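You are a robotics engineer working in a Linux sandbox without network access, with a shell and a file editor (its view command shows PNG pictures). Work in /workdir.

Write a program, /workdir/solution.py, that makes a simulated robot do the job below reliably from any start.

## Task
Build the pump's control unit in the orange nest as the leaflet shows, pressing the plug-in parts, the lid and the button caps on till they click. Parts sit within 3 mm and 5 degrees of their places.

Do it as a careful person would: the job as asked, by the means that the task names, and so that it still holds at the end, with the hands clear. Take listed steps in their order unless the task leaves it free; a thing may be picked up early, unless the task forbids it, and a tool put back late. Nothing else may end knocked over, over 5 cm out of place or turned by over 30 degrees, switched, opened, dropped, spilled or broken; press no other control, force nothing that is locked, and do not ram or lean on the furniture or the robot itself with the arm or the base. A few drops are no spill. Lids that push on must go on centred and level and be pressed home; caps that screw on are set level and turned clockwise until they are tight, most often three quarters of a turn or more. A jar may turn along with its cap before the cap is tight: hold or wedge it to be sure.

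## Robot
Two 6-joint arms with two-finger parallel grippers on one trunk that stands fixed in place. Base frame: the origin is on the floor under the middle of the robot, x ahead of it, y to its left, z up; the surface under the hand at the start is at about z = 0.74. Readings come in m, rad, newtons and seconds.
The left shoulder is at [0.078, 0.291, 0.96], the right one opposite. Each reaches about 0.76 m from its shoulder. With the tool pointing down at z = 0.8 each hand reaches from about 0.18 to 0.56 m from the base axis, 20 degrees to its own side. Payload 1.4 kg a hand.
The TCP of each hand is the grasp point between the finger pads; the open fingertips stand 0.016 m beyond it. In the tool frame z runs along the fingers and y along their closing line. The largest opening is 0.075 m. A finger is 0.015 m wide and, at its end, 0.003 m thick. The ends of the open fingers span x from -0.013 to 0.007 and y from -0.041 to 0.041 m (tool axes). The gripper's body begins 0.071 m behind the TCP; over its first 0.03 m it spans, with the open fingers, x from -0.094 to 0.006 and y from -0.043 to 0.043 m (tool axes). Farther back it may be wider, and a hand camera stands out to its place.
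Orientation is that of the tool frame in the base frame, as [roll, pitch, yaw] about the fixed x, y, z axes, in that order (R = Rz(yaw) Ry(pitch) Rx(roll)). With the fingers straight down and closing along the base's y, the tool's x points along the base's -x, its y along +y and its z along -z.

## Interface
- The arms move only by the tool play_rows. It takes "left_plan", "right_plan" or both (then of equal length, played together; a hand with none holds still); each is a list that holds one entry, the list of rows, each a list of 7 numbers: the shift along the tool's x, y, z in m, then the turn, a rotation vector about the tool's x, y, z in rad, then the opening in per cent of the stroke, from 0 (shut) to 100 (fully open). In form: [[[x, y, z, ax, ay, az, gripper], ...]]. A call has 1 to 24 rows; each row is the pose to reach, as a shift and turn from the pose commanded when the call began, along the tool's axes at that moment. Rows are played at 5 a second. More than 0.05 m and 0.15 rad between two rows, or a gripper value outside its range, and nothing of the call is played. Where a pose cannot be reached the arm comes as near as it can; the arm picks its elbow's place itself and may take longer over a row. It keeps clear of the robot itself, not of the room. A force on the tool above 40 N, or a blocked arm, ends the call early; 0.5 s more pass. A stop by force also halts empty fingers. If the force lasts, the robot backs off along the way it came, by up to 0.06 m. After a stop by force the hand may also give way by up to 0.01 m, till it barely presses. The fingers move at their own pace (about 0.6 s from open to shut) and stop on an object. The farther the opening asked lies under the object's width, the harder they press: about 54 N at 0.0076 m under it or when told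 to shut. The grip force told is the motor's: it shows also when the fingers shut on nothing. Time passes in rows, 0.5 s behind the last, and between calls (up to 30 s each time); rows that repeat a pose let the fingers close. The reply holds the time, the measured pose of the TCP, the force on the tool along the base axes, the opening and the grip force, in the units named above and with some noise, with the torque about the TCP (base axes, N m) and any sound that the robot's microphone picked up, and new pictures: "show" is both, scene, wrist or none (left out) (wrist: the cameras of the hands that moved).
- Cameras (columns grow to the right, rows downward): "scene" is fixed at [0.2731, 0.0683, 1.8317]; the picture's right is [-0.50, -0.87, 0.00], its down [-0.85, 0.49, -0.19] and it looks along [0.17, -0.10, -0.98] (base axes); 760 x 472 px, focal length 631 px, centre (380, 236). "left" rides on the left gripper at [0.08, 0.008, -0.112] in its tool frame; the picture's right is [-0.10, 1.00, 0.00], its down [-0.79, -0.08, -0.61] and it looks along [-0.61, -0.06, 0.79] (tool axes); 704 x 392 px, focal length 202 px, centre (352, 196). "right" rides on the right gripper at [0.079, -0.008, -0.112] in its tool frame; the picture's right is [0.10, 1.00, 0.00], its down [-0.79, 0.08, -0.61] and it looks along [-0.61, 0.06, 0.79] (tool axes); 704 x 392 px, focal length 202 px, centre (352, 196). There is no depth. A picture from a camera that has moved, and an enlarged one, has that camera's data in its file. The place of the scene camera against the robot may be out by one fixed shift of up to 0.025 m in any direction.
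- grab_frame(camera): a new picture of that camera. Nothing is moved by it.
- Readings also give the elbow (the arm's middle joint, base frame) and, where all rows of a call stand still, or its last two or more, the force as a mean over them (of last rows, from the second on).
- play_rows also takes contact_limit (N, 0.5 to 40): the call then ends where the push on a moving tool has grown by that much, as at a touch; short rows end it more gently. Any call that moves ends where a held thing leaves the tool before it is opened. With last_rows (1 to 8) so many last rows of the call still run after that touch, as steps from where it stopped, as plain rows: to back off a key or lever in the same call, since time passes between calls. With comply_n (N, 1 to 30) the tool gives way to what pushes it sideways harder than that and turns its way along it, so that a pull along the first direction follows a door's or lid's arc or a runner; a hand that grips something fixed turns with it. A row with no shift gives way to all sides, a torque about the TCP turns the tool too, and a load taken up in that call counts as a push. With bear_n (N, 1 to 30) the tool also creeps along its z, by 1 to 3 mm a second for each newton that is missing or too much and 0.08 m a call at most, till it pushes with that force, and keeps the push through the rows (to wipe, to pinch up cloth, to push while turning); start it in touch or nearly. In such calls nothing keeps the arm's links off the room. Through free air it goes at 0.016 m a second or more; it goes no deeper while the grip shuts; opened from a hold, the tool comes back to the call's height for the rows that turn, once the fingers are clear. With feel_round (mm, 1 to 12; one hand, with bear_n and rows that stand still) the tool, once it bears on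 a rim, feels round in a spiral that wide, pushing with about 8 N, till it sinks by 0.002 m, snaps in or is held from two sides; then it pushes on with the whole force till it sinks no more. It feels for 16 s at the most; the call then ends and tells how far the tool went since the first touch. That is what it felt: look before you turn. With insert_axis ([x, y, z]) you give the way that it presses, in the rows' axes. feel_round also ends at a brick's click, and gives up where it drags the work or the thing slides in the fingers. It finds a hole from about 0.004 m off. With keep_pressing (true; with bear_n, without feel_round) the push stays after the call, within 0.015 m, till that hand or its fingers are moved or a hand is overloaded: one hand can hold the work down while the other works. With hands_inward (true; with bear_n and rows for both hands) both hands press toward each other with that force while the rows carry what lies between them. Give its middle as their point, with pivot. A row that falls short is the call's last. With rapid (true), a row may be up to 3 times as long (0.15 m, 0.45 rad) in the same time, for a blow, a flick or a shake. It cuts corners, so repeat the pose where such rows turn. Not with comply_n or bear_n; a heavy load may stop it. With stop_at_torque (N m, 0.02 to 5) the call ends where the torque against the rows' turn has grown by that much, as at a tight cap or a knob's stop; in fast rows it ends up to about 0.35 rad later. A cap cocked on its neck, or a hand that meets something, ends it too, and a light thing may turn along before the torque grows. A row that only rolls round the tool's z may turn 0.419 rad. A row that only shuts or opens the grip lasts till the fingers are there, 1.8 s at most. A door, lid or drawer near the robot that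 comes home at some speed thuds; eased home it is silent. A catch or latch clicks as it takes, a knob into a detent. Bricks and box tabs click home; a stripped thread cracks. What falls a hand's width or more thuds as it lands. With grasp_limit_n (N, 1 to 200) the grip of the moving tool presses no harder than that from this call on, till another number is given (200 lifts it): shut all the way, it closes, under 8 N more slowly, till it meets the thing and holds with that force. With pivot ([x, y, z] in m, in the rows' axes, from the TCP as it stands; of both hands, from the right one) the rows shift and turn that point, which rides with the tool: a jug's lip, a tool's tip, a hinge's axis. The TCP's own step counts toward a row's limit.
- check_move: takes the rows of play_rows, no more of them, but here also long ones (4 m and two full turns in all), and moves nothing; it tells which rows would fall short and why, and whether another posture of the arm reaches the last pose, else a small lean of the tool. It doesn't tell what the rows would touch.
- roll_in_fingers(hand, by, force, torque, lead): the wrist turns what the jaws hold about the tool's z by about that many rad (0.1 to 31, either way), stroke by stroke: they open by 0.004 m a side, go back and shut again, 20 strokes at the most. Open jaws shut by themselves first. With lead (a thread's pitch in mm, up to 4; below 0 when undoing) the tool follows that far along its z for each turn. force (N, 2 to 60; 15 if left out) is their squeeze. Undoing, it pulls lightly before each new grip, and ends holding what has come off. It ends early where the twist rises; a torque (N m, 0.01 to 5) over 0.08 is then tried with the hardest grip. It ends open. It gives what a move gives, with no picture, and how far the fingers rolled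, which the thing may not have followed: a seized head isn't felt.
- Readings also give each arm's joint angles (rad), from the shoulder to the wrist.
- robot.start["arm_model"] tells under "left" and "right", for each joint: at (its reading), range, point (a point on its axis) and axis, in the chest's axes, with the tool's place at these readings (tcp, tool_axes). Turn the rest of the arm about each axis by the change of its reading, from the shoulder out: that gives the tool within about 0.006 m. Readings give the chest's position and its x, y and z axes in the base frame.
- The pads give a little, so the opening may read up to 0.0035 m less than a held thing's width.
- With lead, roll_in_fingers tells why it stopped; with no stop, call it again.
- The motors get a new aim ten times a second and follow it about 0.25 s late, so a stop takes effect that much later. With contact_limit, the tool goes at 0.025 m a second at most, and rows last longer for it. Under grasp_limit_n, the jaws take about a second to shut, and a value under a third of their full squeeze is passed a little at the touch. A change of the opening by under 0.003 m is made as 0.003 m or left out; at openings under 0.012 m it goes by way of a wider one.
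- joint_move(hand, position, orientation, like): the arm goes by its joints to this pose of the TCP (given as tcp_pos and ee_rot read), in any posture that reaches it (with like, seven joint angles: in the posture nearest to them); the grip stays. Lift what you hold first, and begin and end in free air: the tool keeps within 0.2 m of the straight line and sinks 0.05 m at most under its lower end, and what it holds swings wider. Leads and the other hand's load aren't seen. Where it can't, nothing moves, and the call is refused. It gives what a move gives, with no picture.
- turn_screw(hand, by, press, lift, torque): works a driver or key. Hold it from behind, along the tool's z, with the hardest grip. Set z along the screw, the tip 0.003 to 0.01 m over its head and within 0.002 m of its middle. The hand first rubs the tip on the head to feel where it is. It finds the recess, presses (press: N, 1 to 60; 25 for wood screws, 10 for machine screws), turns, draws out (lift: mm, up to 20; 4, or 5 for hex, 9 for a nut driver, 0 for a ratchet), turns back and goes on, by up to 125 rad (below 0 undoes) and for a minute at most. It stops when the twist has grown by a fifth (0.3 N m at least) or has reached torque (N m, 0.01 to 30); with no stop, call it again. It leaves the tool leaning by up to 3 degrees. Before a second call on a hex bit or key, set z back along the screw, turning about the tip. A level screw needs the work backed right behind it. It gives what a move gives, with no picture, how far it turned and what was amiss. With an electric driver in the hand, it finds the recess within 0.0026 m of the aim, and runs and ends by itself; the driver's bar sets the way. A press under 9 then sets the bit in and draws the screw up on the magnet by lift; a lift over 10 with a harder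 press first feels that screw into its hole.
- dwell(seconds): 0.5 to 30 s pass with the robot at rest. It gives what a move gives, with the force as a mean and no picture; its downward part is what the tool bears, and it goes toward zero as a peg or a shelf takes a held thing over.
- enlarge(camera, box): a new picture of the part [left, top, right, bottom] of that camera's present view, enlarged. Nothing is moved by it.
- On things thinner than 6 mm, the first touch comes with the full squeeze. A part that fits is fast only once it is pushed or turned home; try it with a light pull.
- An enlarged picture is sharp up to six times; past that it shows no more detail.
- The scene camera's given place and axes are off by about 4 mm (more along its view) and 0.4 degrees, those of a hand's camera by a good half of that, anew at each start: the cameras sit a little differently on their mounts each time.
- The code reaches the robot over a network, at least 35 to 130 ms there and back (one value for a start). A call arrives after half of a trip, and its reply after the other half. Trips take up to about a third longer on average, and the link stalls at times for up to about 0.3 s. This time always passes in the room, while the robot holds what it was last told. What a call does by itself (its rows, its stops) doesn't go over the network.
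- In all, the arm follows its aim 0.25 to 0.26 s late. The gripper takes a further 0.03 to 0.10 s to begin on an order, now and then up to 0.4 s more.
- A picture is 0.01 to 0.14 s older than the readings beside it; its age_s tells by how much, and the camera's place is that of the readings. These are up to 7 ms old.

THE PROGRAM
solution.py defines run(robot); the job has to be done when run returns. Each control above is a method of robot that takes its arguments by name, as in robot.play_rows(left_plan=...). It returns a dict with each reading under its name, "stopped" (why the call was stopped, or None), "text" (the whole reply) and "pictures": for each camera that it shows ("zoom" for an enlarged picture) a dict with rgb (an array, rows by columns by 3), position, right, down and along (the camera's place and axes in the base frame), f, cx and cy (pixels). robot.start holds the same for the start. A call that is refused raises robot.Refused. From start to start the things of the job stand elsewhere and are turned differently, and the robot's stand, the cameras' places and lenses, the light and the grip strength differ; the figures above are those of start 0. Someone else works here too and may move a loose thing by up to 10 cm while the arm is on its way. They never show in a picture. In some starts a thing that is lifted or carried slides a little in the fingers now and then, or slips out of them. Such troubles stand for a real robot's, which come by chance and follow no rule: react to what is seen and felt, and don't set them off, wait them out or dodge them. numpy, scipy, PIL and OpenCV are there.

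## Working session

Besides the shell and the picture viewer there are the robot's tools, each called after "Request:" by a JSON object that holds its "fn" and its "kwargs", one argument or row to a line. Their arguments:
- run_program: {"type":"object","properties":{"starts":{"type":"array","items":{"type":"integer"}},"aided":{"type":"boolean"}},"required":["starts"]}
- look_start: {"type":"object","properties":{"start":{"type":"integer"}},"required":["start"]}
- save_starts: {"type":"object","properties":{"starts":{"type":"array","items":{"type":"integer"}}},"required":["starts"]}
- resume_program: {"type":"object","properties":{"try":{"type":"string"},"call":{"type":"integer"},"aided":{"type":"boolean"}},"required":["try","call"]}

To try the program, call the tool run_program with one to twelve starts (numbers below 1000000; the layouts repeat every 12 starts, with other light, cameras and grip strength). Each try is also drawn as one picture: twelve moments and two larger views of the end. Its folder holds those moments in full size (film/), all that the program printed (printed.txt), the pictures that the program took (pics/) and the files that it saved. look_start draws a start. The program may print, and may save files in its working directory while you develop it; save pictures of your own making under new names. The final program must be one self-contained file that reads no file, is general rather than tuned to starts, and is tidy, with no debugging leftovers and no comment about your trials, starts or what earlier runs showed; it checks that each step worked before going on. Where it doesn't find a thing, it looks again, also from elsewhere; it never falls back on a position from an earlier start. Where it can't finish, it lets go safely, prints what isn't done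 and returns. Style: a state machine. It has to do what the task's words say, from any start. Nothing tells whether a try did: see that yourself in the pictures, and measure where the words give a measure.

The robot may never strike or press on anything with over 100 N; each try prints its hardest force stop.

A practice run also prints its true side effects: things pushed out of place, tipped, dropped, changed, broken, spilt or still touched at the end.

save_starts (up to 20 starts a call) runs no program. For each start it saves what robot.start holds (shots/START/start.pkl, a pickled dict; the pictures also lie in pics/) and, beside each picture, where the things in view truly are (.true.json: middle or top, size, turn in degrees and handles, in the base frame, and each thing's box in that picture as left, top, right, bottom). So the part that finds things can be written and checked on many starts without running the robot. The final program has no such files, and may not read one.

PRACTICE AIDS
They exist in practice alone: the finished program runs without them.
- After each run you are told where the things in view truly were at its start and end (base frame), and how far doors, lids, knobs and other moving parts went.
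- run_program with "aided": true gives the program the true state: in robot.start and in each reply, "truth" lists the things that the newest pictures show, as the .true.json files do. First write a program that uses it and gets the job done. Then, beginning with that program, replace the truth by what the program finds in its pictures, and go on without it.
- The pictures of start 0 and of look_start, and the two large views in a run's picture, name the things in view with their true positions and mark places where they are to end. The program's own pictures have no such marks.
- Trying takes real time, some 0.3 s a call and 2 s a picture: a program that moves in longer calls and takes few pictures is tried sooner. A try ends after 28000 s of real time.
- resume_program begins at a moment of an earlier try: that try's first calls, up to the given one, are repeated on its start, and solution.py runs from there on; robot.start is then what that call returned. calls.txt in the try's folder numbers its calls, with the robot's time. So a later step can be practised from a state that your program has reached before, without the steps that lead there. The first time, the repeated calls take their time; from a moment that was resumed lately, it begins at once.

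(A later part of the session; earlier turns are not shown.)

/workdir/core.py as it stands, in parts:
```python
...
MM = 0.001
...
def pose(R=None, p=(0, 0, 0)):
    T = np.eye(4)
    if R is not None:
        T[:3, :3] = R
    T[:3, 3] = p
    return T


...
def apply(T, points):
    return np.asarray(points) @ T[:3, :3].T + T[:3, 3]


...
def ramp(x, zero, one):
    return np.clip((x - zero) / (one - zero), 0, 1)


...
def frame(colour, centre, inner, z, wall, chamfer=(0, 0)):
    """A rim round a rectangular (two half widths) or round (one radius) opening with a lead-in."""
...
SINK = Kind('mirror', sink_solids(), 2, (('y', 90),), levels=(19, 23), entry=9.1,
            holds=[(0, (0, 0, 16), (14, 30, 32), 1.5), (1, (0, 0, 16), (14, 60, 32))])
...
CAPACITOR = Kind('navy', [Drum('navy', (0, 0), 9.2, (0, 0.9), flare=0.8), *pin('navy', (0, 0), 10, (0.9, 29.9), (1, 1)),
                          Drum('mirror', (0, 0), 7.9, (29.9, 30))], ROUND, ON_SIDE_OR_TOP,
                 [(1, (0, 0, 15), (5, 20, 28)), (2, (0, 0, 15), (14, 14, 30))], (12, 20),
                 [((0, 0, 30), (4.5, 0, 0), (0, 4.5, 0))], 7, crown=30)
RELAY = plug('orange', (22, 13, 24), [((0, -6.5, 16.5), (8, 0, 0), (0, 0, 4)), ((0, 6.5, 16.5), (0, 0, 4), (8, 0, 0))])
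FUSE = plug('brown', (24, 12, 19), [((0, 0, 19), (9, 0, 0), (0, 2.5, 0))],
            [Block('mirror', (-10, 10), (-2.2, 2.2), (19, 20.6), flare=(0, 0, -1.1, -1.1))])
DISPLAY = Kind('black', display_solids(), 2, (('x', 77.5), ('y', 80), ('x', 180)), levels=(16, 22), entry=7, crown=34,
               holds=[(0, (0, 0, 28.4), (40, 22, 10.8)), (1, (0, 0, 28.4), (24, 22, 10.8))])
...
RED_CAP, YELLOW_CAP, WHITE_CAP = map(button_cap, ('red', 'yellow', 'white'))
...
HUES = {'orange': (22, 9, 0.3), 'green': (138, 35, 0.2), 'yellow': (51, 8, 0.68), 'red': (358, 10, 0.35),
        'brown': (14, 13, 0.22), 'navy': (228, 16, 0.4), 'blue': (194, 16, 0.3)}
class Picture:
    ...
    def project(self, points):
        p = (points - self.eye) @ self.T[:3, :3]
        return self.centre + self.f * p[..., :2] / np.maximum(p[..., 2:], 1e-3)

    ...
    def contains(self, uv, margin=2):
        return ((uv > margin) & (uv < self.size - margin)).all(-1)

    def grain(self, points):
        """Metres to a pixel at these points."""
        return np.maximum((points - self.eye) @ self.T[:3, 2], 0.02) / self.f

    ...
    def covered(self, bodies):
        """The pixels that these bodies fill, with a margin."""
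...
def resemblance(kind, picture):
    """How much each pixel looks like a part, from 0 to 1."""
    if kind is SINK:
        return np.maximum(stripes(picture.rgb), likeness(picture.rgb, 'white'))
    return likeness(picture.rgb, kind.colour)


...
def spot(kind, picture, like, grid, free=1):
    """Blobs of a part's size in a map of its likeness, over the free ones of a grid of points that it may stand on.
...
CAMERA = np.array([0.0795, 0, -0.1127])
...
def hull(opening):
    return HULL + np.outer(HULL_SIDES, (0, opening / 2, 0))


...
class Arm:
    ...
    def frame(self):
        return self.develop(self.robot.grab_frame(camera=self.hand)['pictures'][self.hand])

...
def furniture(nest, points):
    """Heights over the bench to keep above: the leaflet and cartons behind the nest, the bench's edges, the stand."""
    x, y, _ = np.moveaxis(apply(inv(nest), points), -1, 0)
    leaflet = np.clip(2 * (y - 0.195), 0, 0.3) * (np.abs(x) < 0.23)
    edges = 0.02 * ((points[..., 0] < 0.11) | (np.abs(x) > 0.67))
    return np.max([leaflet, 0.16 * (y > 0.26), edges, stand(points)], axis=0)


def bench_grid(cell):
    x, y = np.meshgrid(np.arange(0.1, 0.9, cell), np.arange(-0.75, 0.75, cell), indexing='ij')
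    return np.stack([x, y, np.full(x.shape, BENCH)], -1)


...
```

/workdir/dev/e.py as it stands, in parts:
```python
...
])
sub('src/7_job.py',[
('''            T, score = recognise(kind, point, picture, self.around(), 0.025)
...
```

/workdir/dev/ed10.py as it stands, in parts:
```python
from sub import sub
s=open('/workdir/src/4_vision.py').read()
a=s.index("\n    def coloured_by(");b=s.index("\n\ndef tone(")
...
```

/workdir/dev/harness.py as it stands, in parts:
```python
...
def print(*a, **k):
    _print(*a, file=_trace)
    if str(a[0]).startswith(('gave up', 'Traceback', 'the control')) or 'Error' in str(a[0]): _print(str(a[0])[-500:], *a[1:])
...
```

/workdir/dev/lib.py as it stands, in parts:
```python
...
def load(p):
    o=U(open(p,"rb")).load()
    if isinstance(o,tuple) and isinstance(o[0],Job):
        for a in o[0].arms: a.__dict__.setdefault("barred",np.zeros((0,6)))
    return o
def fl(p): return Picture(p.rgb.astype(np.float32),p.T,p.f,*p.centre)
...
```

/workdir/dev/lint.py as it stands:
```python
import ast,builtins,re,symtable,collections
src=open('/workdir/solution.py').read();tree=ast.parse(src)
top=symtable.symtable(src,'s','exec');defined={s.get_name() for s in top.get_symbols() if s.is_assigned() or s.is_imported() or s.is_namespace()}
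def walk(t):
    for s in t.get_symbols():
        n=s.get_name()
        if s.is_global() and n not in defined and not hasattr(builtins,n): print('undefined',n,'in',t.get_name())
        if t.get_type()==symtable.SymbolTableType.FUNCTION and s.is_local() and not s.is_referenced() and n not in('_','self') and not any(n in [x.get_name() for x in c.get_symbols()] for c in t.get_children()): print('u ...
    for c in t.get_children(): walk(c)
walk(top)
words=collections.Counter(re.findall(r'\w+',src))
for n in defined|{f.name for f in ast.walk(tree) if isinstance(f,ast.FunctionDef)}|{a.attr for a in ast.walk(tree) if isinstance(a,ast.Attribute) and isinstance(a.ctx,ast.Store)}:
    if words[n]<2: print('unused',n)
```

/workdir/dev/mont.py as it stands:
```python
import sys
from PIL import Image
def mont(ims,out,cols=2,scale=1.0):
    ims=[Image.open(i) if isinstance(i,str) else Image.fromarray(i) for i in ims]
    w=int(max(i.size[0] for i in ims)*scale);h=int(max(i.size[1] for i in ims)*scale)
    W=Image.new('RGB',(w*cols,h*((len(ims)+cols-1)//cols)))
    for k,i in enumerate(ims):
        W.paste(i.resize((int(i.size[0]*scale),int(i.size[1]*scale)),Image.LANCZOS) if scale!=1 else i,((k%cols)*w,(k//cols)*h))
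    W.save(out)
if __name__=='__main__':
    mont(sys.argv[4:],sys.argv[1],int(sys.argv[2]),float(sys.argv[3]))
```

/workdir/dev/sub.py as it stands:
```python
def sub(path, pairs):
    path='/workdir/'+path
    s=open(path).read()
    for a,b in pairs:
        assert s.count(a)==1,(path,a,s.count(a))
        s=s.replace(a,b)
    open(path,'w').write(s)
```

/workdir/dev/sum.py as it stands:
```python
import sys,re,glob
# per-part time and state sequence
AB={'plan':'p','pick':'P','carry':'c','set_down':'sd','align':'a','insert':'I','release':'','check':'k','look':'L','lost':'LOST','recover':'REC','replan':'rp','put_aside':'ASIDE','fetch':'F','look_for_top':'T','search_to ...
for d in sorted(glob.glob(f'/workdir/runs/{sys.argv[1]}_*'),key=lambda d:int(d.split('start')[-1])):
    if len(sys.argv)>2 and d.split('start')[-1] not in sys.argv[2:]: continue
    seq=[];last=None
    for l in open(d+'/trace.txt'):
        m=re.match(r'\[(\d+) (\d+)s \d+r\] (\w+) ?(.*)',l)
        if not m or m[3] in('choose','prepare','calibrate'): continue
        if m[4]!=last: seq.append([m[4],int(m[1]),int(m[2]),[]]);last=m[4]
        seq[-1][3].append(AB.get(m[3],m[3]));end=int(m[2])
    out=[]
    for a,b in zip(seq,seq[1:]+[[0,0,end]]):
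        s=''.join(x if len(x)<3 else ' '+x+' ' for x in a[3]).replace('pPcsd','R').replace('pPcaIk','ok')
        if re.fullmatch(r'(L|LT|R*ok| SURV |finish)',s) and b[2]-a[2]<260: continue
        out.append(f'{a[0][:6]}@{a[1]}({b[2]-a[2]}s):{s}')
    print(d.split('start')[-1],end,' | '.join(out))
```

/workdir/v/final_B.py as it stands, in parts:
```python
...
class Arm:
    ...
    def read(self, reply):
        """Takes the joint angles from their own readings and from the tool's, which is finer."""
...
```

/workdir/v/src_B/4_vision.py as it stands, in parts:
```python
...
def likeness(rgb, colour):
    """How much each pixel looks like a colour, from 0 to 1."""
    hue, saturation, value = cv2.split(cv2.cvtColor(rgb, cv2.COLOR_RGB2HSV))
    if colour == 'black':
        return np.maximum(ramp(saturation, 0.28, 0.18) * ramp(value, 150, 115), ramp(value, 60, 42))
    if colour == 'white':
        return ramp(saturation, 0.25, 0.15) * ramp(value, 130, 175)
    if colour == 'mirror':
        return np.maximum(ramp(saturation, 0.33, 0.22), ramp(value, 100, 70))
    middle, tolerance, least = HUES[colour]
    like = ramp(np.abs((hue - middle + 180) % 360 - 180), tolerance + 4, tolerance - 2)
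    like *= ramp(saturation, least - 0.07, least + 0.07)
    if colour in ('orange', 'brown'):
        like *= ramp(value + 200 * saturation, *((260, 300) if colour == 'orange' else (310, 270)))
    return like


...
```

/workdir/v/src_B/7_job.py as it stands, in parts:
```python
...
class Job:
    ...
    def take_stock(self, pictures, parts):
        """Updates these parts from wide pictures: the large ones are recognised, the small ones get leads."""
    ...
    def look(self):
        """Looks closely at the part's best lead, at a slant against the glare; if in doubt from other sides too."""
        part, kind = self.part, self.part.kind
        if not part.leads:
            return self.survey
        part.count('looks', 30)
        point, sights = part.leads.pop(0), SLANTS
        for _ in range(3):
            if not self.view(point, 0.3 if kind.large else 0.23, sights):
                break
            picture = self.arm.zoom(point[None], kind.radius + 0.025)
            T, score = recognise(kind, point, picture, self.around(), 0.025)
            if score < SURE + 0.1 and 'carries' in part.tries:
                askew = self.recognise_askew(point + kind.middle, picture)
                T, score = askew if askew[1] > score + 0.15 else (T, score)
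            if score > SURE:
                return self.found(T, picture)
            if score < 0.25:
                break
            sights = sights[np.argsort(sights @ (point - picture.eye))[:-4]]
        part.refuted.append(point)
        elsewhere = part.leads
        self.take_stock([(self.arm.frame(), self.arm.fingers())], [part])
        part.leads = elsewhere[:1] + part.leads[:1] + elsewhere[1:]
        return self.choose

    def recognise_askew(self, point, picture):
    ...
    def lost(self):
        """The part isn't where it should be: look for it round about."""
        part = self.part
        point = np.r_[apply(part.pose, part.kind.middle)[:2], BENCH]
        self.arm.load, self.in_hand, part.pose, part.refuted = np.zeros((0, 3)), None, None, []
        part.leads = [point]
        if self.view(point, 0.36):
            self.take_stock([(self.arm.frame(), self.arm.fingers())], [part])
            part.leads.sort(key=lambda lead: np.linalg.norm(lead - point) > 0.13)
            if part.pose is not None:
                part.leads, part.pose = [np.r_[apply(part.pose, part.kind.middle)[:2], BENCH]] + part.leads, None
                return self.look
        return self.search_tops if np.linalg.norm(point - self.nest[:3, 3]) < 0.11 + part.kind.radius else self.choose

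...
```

```bash
cd /workdir/dev && python3 - <<'EOF'
from lib import *
for d in sorted(glob.glob('/workdir/runs/034_start*')):
    log,truth=load(d+'/log.pkl')
    tr0=[l for l in open(d+'/trace.txt') if l.startswith('[')]
    for n,name,kw,r in log:
        for k,v in r.items():
            if 'out of reach' in k:
                h=k.split()[0]
                tr=[l for l in tr0 if int(l[1:].split()[0])<n]
                T=pose(Rotation.from_euler('xyz',r[h+'_ee_rot']).as_matrix(),r[h+'_tcp_pos'])
                H=apply(T,hull(r[h+'_gripper_width'])); lo=H[H[:,2]<0.875]
                print(os.path.basename(d)[4:],n,h,T[:3,3],np.array(r[h+'_joint angles'])[[0,1,3,4,5,6]],len(kw[h+'_plan'][0]),v[:60],tr[-1].strip().split('] ')[1],'cam',apply(T,CAMERA),'minx low',lo[lo[:,0].argmin()])
EOF
sed -n '/FORCED DROP yellow/,$p' ../runs/034_start27/trace.txt | grep -v "^   \(off\|pressed\|lowered\|borne\)\|choose" | cut -c1-130 | head -70
```

```text
start24 745 left [0.23 0.23 0.8 ] [ 0.05 -0.05  2.69  0.5   1.45  1.41] 8 row 6 (row 6: the arm would meet the robot's body; short by  pick yellow cap cam [0.21 0.17 0.93] minx low [0.18 0.24 0.87]
start24 756 left [0.22 0.23 0.81] [ 0.64  0.14  2.47  0.66  1.65 -0.81] 8 row 5 (row 5: the arm would meet the robot's body; short by  pick yellow cap cam [0.22 0.3  0.93] minx low [0.19 0.23 0.86]
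start25 746 left [ 0.23 -0.06  0.81] [ 1.2   0.9   1.23  1.13  1.63 -0.33] 8 row 5 (row 5: the arm would meet the robot's body; short by  pick second white cap cam [0.22 0.   0.93] minx low [ 0.18 -0.16  0.87]
start25 758 left [ 0.23 -0.06  0.79] [ 1.12  0.53  1.96  0.28  1.45 -0.39] 8 row 7 (row 7: the arm would meet the robot's body; short by  pick second white cap cam [0.22 0.05 0.86] minx low [ 0.18 -0.03  0.85]
start25 773 right [ 0.23 -0.04  0.82] [ 0.93  0.19  2.32  0.3   1.32 -0.56] 8 row 5 (row 5: the arm would meet the robot's body; short by  pick second white cap cam [ 0.22 -0.16  0.89] minx low [ 0.19 -0.07  0.86]
start27 657 left [0.17 0.1  0.88] [0.8  0.09 2.18 0.94 1.42 0.79] 8 row 2 (row 2: the arm would meet the robot's body; short by  pick yellow cap cam [0.11 0.11 1.  ] minx low [0.17 0.12 0.86]
FORCED DROP yellow cap [0.19 0.11 0.74]
move interrupted: forced
[569 1173s 1395r] recover yellow cap
[572 1179s 1399r] lost yellow cap
[575 1183s 1403r] look yellow cap
      fit 578 recognise/yellow=0.11
[579 1191s 1411r] look yellow cap
      fit 581 recognise/yellow=0.11
[582 1196s 1417r] look yellow cap
      fit 584 recognise/yellow=0.36
[585 1201s 1423r] look yellow cap
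      fit 588 recognise/yellow=0.10
[589 1210s 1431r] look yellow cap
      fit 592 recognise/yellow=0.30
[593 1217s 1440r] look yellow cap
      fit 596 recognise/yellow=0.12
[597 1225s 1447r] look yellow cap
      fit 599 recognise/yellow=0.11
[600 1228s 1451r] look yellow cap
      fit 604 recognise/yellow=0.12
[605 1237s 1459r] look yellow cap
      fit 607 recognise/yellow=0.12
[608 1242s 1465r] look yellow cap
      fit 610 recognise/yellow=0.14
[611 1248s 1472r] look yellow cap
      fit 613 recognise/yellow=0.11
[614 1255s 1478r] look yellow cap
      fit 616 recognise/yellow=0.31
[617 1260s 1485r] look yellow cap
      fit 621 recognise/yellow=0.11
[622 1269s 1493r] look yellow cap
      fit 624 recognise/yellow=0.11
[625 1272s 1497r] look yellow cap
      fit 627 recognise/yellow=0.11
[628 1274s 1501r] look yellow cap
      fit 630 recognise/yellow=0.10
[631 1277s 1506r] look yellow cap
      fit 633 recognise/yellow=0.11
[634 1280s 1510r] look yellow cap
      fit 636 recognise/yellow=0.11
[637 1284s 1515r] look yellow cap
[637 1284s 1515r] survey yellow cap
[650 1305s 1535r] look yellow cap
      fit 652 recognise/yellow=0.83
[652 1308s 1539r] plan yellow cap
      left w=16 [190 116 760] tilt -10 q [-44  24 135  25  -8  45] -> SEAT [500 117 817] tilt -10 q [-32  49  73  54   9 -86]
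[652 1308s 1539r] pick yellow cap
move interrupted: a pose was out of reach
      fit 656 find_again/yellow=0.49
[657 1321s 1548r] recover yellow cap
[661 1330s 1554r] lost yellow cap
[663 1333s 1557r] look yellow cap
      fit 666 recognise/yellow=0.12
[667 1339s 1564r] look yellow cap
      fit 669 recognise/yellow=0.13
[670 1343s 1569r] look yellow cap
      fit 672 recognise/yellow=0.14
[673 1346s 1574r] look yellow cap
      fit 675 recognise/yellow=0.81
[675 1350s 1578r] plan yellow cap
      left w=16 [191 116 760] tilt -10 q [-45  25 134  26  -8  40] -> SEAT [500 117 817] tilt -10 q [-32  49  73  54   9 -86]
[675 1350s 1578r] pick yellow cap
      fit 679 find_again/yellow=0.66
[685 1374s 1597r] carry yellow cap
      fit 688 see_held/yellow=0.43
[688 1381s 1609r] align yellow cap
      fit 689 see_station/blue=0.77 see_held/yellow=0.45
      fit 695 see_station/blue=0.78 see_held/yellow=0.57
[695 1393s 1628r] insert yellow cap
   seen [0.2  0.02 0.95] [0.  0.2 0.4]
```

```bash
cd /workdir/dev && python3 ../dev/sum.py 025 | grep -o "[a-z ]*@[0-9]*([0-9]*s):[^|]*LLL[^|]*" | cut -c1-150; for r in 027 028 033; do python3 ../dev/sum.py $r | grep -o "[a-z ]*@[0-9]*([0-9]*s):[^|]*LLL[^|]*" | cut -c1-150; done; python3 lib.py 034_start27 w575 w663 034_start30 w$(ls ../runs/034_start30/wide_* | sed 's/.*wide_0*//; s/.pkl//' | awk '$1>680' | head -1) 034_start27 652; sed -n '/FORCED DROP yellow/,$p' ../runs/034_start30/trace.txt | grep "fit\|lost" | head -12
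```

```text
 heat s@61(43s):LLLL 
 heat s@151(272s):LLLL SURV LLLLLL SURV LLRok 
 second@89(15s):LLL 
 heat s@58(52s):LLLL 
 heat s@61(36s):LLLL 
 displa@81(13s):LLL 
[688 1398s 1751r] lost yellow cap
      fit 693 recognise/yellow=0.12
      fit 696 recognise/yellow=0.12
      fit 699 recognise/yellow=0.12
      fit 704 recognise/yellow=0.11
      fit 709 recognise/yellow=0.12
      fit 714 recognise/yellow=0.12
      fit 717 recognise/yellow=0.12
      fit 720 recognise/yellow=0.12
      fit 723 recognise/yellow=0.81
      fit 727 find_again/yellow=0.75
      fit 736 see_held/yellow=0.59
```

View /workdir/v/o.png

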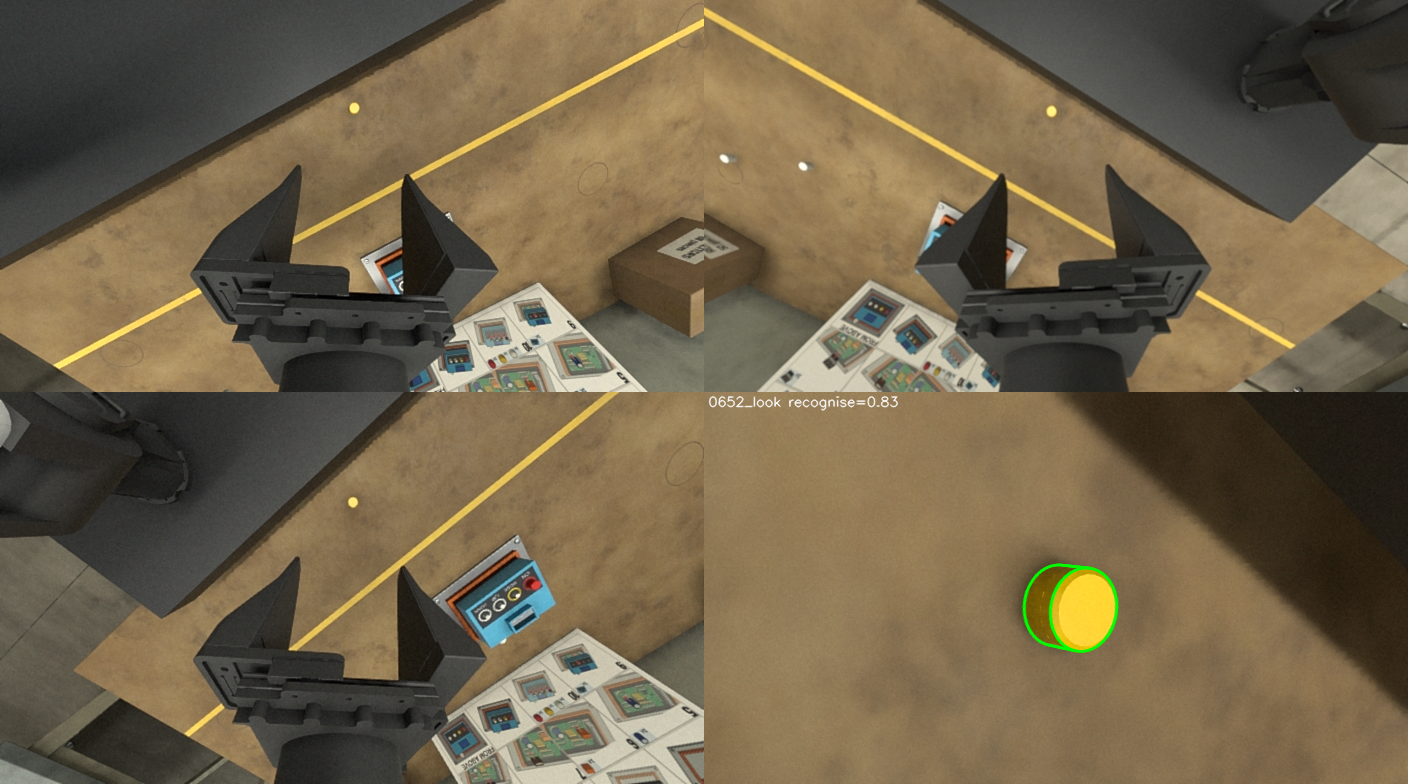

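```bash
cd /workdir/dev && cat > t35.py <<'EOF'
from lib import *
import core, multiprocessing as mp
old=core.likeness
def make(boost,lo,hi):
    def likeness(rgb,colour):
        hue,s,v=cv2.split(cv2.cvtColor(rgb,cv2.COLOR_RGB2HSV))
        middle,tol,least=HUES[colour]
        return ramp(np.abs((hue-middle+180)%360-180),tol+4,tol-2)*ramp(s+boost*ramp(v,lo,hi),least-0.07,least+0.07)
    return likeness
V=[make(0,200,240),make(0.2,200,240),make(0.3,200,240),make(0.3,170,220)]
def one(d):
    log,truth=load(d+'/log.pkl');out=[]
    job=load(sorted(glob.glob(d+'/state_*.pkl'))[3])[0]
    grid=bench_grid(2*MM);free=furniture(job.nest,grid+(0.015,0,0))==0
    tr=truth['yellow button cap']
    for f in sorted(glob.glob(d+'/wide_*.pkl')):
        n=int(f[-8:-4])
        if n<40: continue
        p,fingers=load(f);p=fl(p)
        c=np.array(min(tr,key=lambda t:abs(t[0]-n))[1]['centre'])
        uv=p.project(c);cov=p.covered([fingers])
        if c[2]>0.75 or not p.contains(uv,8) or uv[1]>0.6*392 or cov[int(uv[1]),int(uv[0])] or p.grain(c)>3*MM: continue
        row=[]
        for L in V:
            like=L(p.rgb,'yellow')*(1-cov);like[int(0.62*len(like)):]=0
            leads=[(s,q) for s,q in spot(YELLOW_CAP,p,like,grid,free) if p.grain(q)<3*MM]
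            good=[s for s,q in leads if np.linalg.norm((q-c)[:2])<0.025];bad=[s for s,q in leads if np.linalg.norm((q-c)[:2])>=0.025]
            row.append((max(good,default=0),max(bad,default=0)))
        u,v=uv.astype(int);patch=p.rgb[v-4:v+5,u-4:u+5].reshape(-1,3);top=patch[patch.sum(1).argmax()]
        out.append((row,top,f))
    return out
if __name__=='__main__':
    ds=sorted(glob.glob('/workdir/runs/028_start*')+glob.glob('/workdir/runs/03[34]_start*')+glob.glob('/workdir/runs/027_start*'))
    with mp.Pool(2) as p: R=sum(p.map(one,ds),[])
    A=np.array([r[0] for r in R]);print(len(A))
    for k in range(len(V)): print(k,'first',(A[:,k,0]>A[:,k,1]).mean().round(3),'missed',(A[:,k,0]==0).mean().round(3),'bad p50/p95/max',np.percentile(A[:,k,1],[50,95,100]).round(2),'good p10/p50',np.percentile(A[:,k,0],[10,50]).round(2))
    for r in R:
        if r[0][0][0]<=r[0][0][1]: print(r[2][14:],r[1].round(),np.array(r[0]).ravel())
EOF
python3 t35.py | cut -c1-140 | head -32
```

```text
179
0 first 0.777 missed 0.017 bad p50/p95/max [0.17 0.6  0.75] good p10/p50 [0.26 0.45]
1 first 0.855 missed 0.0 bad p50/p95/max [0.18 0.58 0.74] good p10/p50 [0.27 0.47]
2 first 0.86 missed 0.0 bad p50/p95/max [0.18 0.56 0.73] good p10/p50 [0.27 0.49]
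3 first 0.86 missed 0.0 bad p50/p95/max [0.17 0.54 0.69] good p10/p50 [0.27 0.51]
027_start60/wide_0051.pkl [242. 213.  95.] [0.47 0.49 0.54 0.33 0.48 0.31 0.52 0.24]
027_start61/wide_0052.pkl [252. 224. 107.] [0.21 0.44 0.2  0.26 0.19 0.25 0.23 0.23]
027_start62/wide_0046.pkl [251. 223.  89.] [0.37 0.37 0.45 0.19 0.46 0.19 0.5  0.23]
027_start63/wide_0050.pkl [255. 240.  90.] [0.43 0.45 0.47 0.24 0.47 0.23 0.39 0.27]
027_start64/wide_0051.pkl [255. 233.  93.] [0.   0.67 0.3  0.57 0.31 0.57 0.2  0.55]
027_start66/wide_0050.pkl [245. 227. 105.] [0.51 0.54 0.3  0.6  0.31 0.55 0.27 0.52]
027_start67/wide_0052.pkl [215. 202.  80.] [0.52 0.52 0.37 0.49 0.43 0.45 0.37 0.25]
027_start69/wide_0050.pkl [205. 191.  81.] [0.4  0.75 0.4  0.74 0.38 0.73 0.34 0.68]
027_start70/wide_0052.pkl [255. 236. 120.] [0.36 0.46 0.35 0.36 0.37 0.33 0.4  0.33]
028_start72/wide_0053.pkl [255. 231. 118.] [0.49 0.6  0.53 0.58 0.55 0.58 0.6  0.61]
028_start72/wide_0063.pkl [251. 215. 101.] [0.51 0.55 0.66 0.48 0.67 0.49 0.65 0.47]
028_start73/wide_0050.pkl [255. 234. 132.] [0.48 0.51 0.28 0.37 0.3  0.29 0.29 0.31]
028_start75/wide_0051.pkl [254. 249. 119.] [0.5  0.5  0.41 0.3  0.44 0.31 0.49 0.27]
028_start75/wide_0056.pkl [216. 199.  95.] [0.28 0.36 0.41 0.36 0.51 0.35 0.7  0.23]
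028_start76/wide_0052.pkl [255. 221. 102.] [0.36 0.68 0.31 0.68 0.31 0.68 0.33 0.68]
028_start76/wide_0307.pkl [255. 217.  93.] [0.26 0.59 0.26 0.52 0.26 0.46 0.27 0.42]
028_start76/wide_0312.pkl [255. 255. 135.] [0.38 0.39 0.61 0.36 0.62 0.32 0.63 0.32]
028_start78/wide_0050.pkl [216. 182.  67.] [0.41 0.61 0.33 0.64 0.33 0.64 0.35 0.6 ]
028_start79/wide_0050.pkl [255. 255. 116.] [0.44 0.5  0.33 0.39 0.33 0.37 0.33 0.39]
028_start81/wide_0050.pkl [255. 226.  71.] [0.39 0.73 0.26 0.7  0.26 0.67 0.28 0.66]
028_start81/wide_0062.pkl [255. 236.  83.] [0.37 0.42 0.48 0.3  0.49 0.29 0.41 0.26]
028_start82/wide_0052.pkl [255. 254. 118.] [0.43 0.48 0.42 0.38 0.32 0.36 0.34 0.35]
028_start83/wide_0060.pkl [240. 229. 118.] [0.28 0.62 0.3  0.47 0.31 0.48 0.32 0.44]
033_start18/wide_0052.pkl [208. 180.  61.] [0.31 0.57 0.2  0.61 0.2  0.58 0.23 0.5 ]
033_start33/wide_0050.pkl [255. 237. 122.] [0.53 0.72 0.3  0.59 0.31 0.58 0.25 0.56]
033_start43/wide_0050.pkl [255. 224.  83.] [0.43 0.5  0.4  0.29 0.41 0.27 0.46 0.19]
033_start43/wide_0467.pkl [255. 235. 111.] [0.43 0.73 0.57 0.7  0.59 0.69 0.51 0.69]
```

```bash
cd /workdir/dev && (python3 t21.py "yellow cap" 2>&1 | tail -4 | cut -c1-200); python3 - <<'EOF'
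from sub import sub
sub('src/4_vision.py',[
('''    like *= ramp(saturation, least - 0.07, least + 0.07)
''','''    glare = 0.3 * ramp(value, 200, 240) * (colour == 'yellow')
    like *= ramp(saturation + glare, least - 0.07, least + 0.07)
''')])
sub('src/7_job.py',[
('''        elsewhere = part.leads
        self.take_stock([(self.arm.frame(), self.arm.fingers())], [part])
        part.leads = elsewhere[:1] + part.leads[:1] + elsewhere[1:]
        return self.choose
''','''        if len(part.refuted) < 3:
            elsewhere = part.leads
            self.take_stock([(self.arm.frame(), self.arm.fingers())], [part])
            part.leads = elsewhere[:1] + part.leads[:1] + elsewhere[1:]
        return self.choose
'''),
('''            part.leads.sort(key=lambda lead: np.linalg.norm(lead - point) > 0.13)
''','''            part.leads = sorted(part.leads + [point], key=lambda lead: np.linalg.norm(lead - point) > 0.13)
''')])
EOF
cd .. && ./build.sh final && cd dev && head -20 t21.py | cut -c1-200; (python3 t21.py "yellow cap" 2>&1 | tail -4 | cut -c1-200)
```

```text
0 s
from lib import *
import time,multiprocessing as mp
NAMES={'black case':CASE,'heat sink':SINK,'circuit board':BOARD,'capacitor':CAPACITOR,'relay':RELAY,'fuse carrier':FUSE,'number display':DISPLAY,'blue lid':LID,'red button cap':RED_CAP,'yellow button 
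D=[(s,)+r for s in range(12,24) for r in load(f'/workdir/runs/019_start{s}/close.pkl')]
def one(i):
    s,n,t,pic,fing,nest=D[i];k=NAMES[n];rng=np.random.default_rng(i)
    T,sc=recognise(k,np.r_[t['centre'][:2]+rng.normal(0,0.004,2),BENCH],fl(pic),[(fing[0],fing[1]),(NEST.solids,nest)],0.025)
    c=apply(T,(k.lo+k.hi)/2);tilt=math.degrees(math.acos(min(1,abs(T[2,2]))))
    c2=apply(rested(k,T),(k.lo+k.hi)/2)
    return i,T,sc,np.linalg.norm((c2-t['centre'])[:2])*1000,(c[2]-t['centre'][2])*1000,abs(tilt-min(t['tilt'],180-t['tilt']))
if __name__=='__main__':
    t0=time.time();want=sys.argv[1].split(',') if len(sys.argv)>1 else ['']
    idx=[i for i,d in enumerate(D) if any(w in d[1] for w in want)]
    with mp.Pool(2) as p: R=p.map(one,idx)
    pickle.dump(R,open('/tmp/R.pkl','wb'))
    for n in NAMES:
        r=[x for x in R if D[x[0]][1]==n]
        if r: print(f'{n[:9]:9s} xy {np.median([x[3] for x in r]):.1f} dz {np.median([x[4] for x in r]):.1f}+-{np.std([x[4] for x in r]):.1f}',' '.join(f'{x[2]*100:.0f}'+(f'!{x[0]}' if x[3]>2.8 or x[5
    print(round(time.time()-t0),'s')
0 s
```

```bash
cd /workdir/dev && python3 t21.py yellow | cut -c1-220; cp ../core.py /tmp/core_new.py; cat ../v/src_B/[1-9]_*.py > ../core.py; python3 t21.py yellow | cut -c1-220; cp /tmp/core_new.py ../core.py; cat t32.py | head -5 | cut -c1-150; python3 t32.py 025,027,028 yellow 2>&1 | tail -4 | cut -c1-200
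```

```text
yellow bu xy 1.8 dz -0.1+-1.6 86 92 96 97 96 80 97 73 84 86!110 95 83
2 s
yellow bu xy 1.8 dz -0.1+-1.6 86 56 96 97 72 80 71 73 84 86!110 95 61
2 s
# regression of Job.see_held on the align pictures of earlier runs, carry by carry
from held import *
import types,time
def chain(es):
    e=es[0];kind=KIND[e['name']]
yellow cap   n= 82 med [ 0.47 -0.04 -0.02  0.56] mad [0.65 0.46 0.44] 44@809(4,1,-1;0.55)
27 s
```

```bash
cd /workdir/dev && python3 t21.py | cut -c1-220; cat > t36.py <<'EOF'
from lib import *
import multiprocessing as mp
NAMES={'heat sink':SINK,'capacitor':CAPACITOR,'relay':RELAY,'fuse carrier':FUSE,'number display':DISPLAY,'red button cap':RED_CAP}
def one(d):
    log,truth=load(d+'/log.pkl');out=[]
    job=load(sorted(glob.glob(d+'/state_*.pkl'))[3])[0]
    grid=bench_grid(2*MM);free=furniture(job.nest,grid+(0.015,0,0))==0
    for f in sorted(glob.glob(d+'/wide_*.pkl')):
        n=int(f[-8:-4])
        if n<40: continue
        p,fingers=load(f);p=fl(p);cov=p.covered([fingers])
        for name,kind in NAMES.items():
            c=np.array(min(truth[name],key=lambda t:abs(t[0]-n))[1]['centre'])
            uv=p.project(c)
            if np.linalg.norm((c-job.nest[:3,3])[:2])<0.1 or c[2]>0.76 or not p.contains(uv,8) or uv[1]>0.6*392 or cov[int(uv[1]),int(uv[0])] or p.grain(c)>2*MM: continue
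            like=resemblance(kind,p)*(1-cov);like[int(0.62*len(like)):]=0
            leads=[(s,q) for s,q in spot(kind,p,like,grid,free) if p.grain(q)<3*MM]
            good=max([s for s,q in leads if np.linalg.norm((q-c)[:2])<0.025],default=0)
            u,v=uv.astype(int)
            out.append((name,good,f[14:],p.rgb[v,u],uv.round()))
    return out
if __name__=='__main__':
    ds=sorted(glob.glob('/workdir/runs/028_start*')+glob.glob('/workdir/runs/03[34]_start*'))
    with mp.Pool(2) as p: R=sum(p.map(one,ds),[])
    for name in NAMES:
        g=np.array([r[1] for r in R if r[0]==name]);print(name,len(g),'missed',(g==0).sum(),'p10/p50',np.percentile(g,[10,50]).round(2))
        for r in [r for r in R if r[0]==name and r[1]==0][:5]: print('    ',r[2:])
EOF
python3 t36.py | sed 's/array//g; s/, dtype=float32//' | cut -c1-130
```

```text
black cas xy 1.6 dz 0.2+-0.7 79 68 76 78 59 70 78 58 57 77 76 64
heat sink xy 1.4 dz -0.7+-2.3 64!11 64!21 76 68 74 73 71 67 64 67 27!130 74
circuit b xy 1.5 dz -1.0+-0.7 72 59 66 68 64 67 44 64 65 70 63 63!140
capacitor xy 1.4 dz 0.6+-1.3 69 68 76 63 70 65 75 71 73 75 76 69
relay     xy 1.6 dz -0.7+-1.8 75 64 73 70 63 58 68!78 66 67 69 57 58
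fuse carr xy 1.4 dz 0.1+-1.9 78 49!12 50 65 70 40 31!75 74 39!99 53 34 55
number di xy 1.0 dz -0.9+-2.3 77!4 64 61 68!41 61 62 65 79 71 67!113 77 57
blue lid  xy 1.7 dz -0.6+-0.8 80 77!15 73 80 80 76 77 76 79 75 80 77
red butto xy 1.3 dz -0.1+-0.6 92!7 91 85 77 93 73 77 94 97 95 92 69
yellow bu xy 1.8 dz -0.1+-1.6 86 92 96 97 96 80 97 73 84 86!110 95 83
white but xy 1.3 dz 0.1+-1.0 96 96 95 89 86 89 89 94 95 82 82 83 89 95 95 88 89 93 91 91 90 83 92!134 97
60 s
heat sink 67 missed 6 p10/p50 [0.08 0.37]
     ('028_start72/wide_0060.pkl', ([39., 35., 24.]), ([690., 130.]))
     ('028_start74/wide_0048.pkl', ([152., 150., 142.]), ([268., 126.]))
     ('034_start26/wide_0048.pkl', ([170., 169., 161.]), ([267., 126.]))
     ('034_start26/wide_0165.pkl', ([250., 245., 229.]), ([326.,  84.]))
     ('034_start28/wide_0050.pkl', ([114., 109.,  96.]), ([260., 113.]))
capacitor 69 missed 1 p10/p50 [0.41 0.53]
     ('028_start76/wide_0303.pkl', ([255., 252., 235.]), ([357., 124.]))
relay 60 missed 0 p10/p50 [0.45 0.66]
fuse carrier 73 missed 0 p10/p50 [0.58 0.63]
number display 85 missed 0 p10/p50 [0.18 0.41]
red button cap 81 missed 0 p10/p50 [0.54 0.61]
```

```bash
cd /workdir && python3 dev/lint.py; awk 'length>120' solution.py | wc -l; wc solution.py; grep -n "DEV\|pickle\|open(" solution.py | head; ls v | head -50
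```

```text
unused local x in __init__
unused local y in __init__
unused local segments in display_solids
unused local step in __init__
unused local eye in __init__
unused local .0 in genexpr
unused local .0 in genexpr
unused local .0 in genexpr
unused local image in search
unused local .0 in genexpr
unused local point in recognise
unused local step in recognise
unused local centres in flexure
unused local weights in flexure
unused local .0 in genexpr
unused local box in hull_points
unused local point in rates
unused local T in rates
unused local marks in glide
unused local way in go_straight
unused local shake in settle
unused local aim in settle
unused local .0 in genexpr
unused local .0 in genexpr
unused local rest in plan_step
unused local relief in plan_push
unused local .0 in genexpr
unused local .0 in genexpr
unused local .0 in genexpr
unused local .0 in genexpr
unused local sight in see_held
unused local setting in see_held
unused local .0 in genexpr
unused local .0 in genexpr
unused local part in insert
unused local .0 in genexpr
unused local .0 in genexpr
0
  2188  14285 112812 solution.py
MT.pkl
P.pkl
Rall.pkl
V.pkl
a.png
b.png
cal.pkl
final_A.py
final_B.py
held_024.pkl
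held_025.pkl
held_027.pkl
held_028.pkl
m0.png
m1.png
m2.png
marks.pkl
o.png
o43.png
o91.png
pick_024.pkl
src_A
src_B
src_ctx11a
src_ctx5
src_ctx6
src_ctx7
src_ctx8
src_ctx9
```

```bash
cd /workdir && cp solution.py v/final_C.py && rm -rf v/src_C && cp -r src v/src_C && diff v/final_B.py v/final_C.py; python3 -c "import ast;ast.parse(open('solution.py').read());print('ok')"
```

```text
481c481,482
<     like *= ramp(saturation, least - 0.07, least + 0.07)
---
>     glare = 0.3 * ramp(value, 200, 240) * (colour == 'yellow')
>     like *= ramp(saturation + glare, least - 0.07, least + 0.07)
1716,1718c1717,1720
<         elsewhere = part.leads
<         self.take_stock([(self.arm.frame(), self.arm.fingers())], [part])
<         part.leads = elsewhere[:1] + part.leads[:1] + elsewhere[1:]
---
>         if len(part.refuted) < 3:
>             elsewhere = part.leads
>             self.take_stock([(self.arm.frame(), self.arm.fingers())], [part])
>             part.leads = elsewhere[:1] + part.leads[:1] + elsewhere[1:]
1806c1808
<             part.leads.sort(key=lambda lead: np.linalg.norm(lead - point) > 0.13)
---
>             part.leads = sorted(part.leads + [point], key=lambda lead: np.linalg.norm(lead - point) > 0.13)
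ok
```

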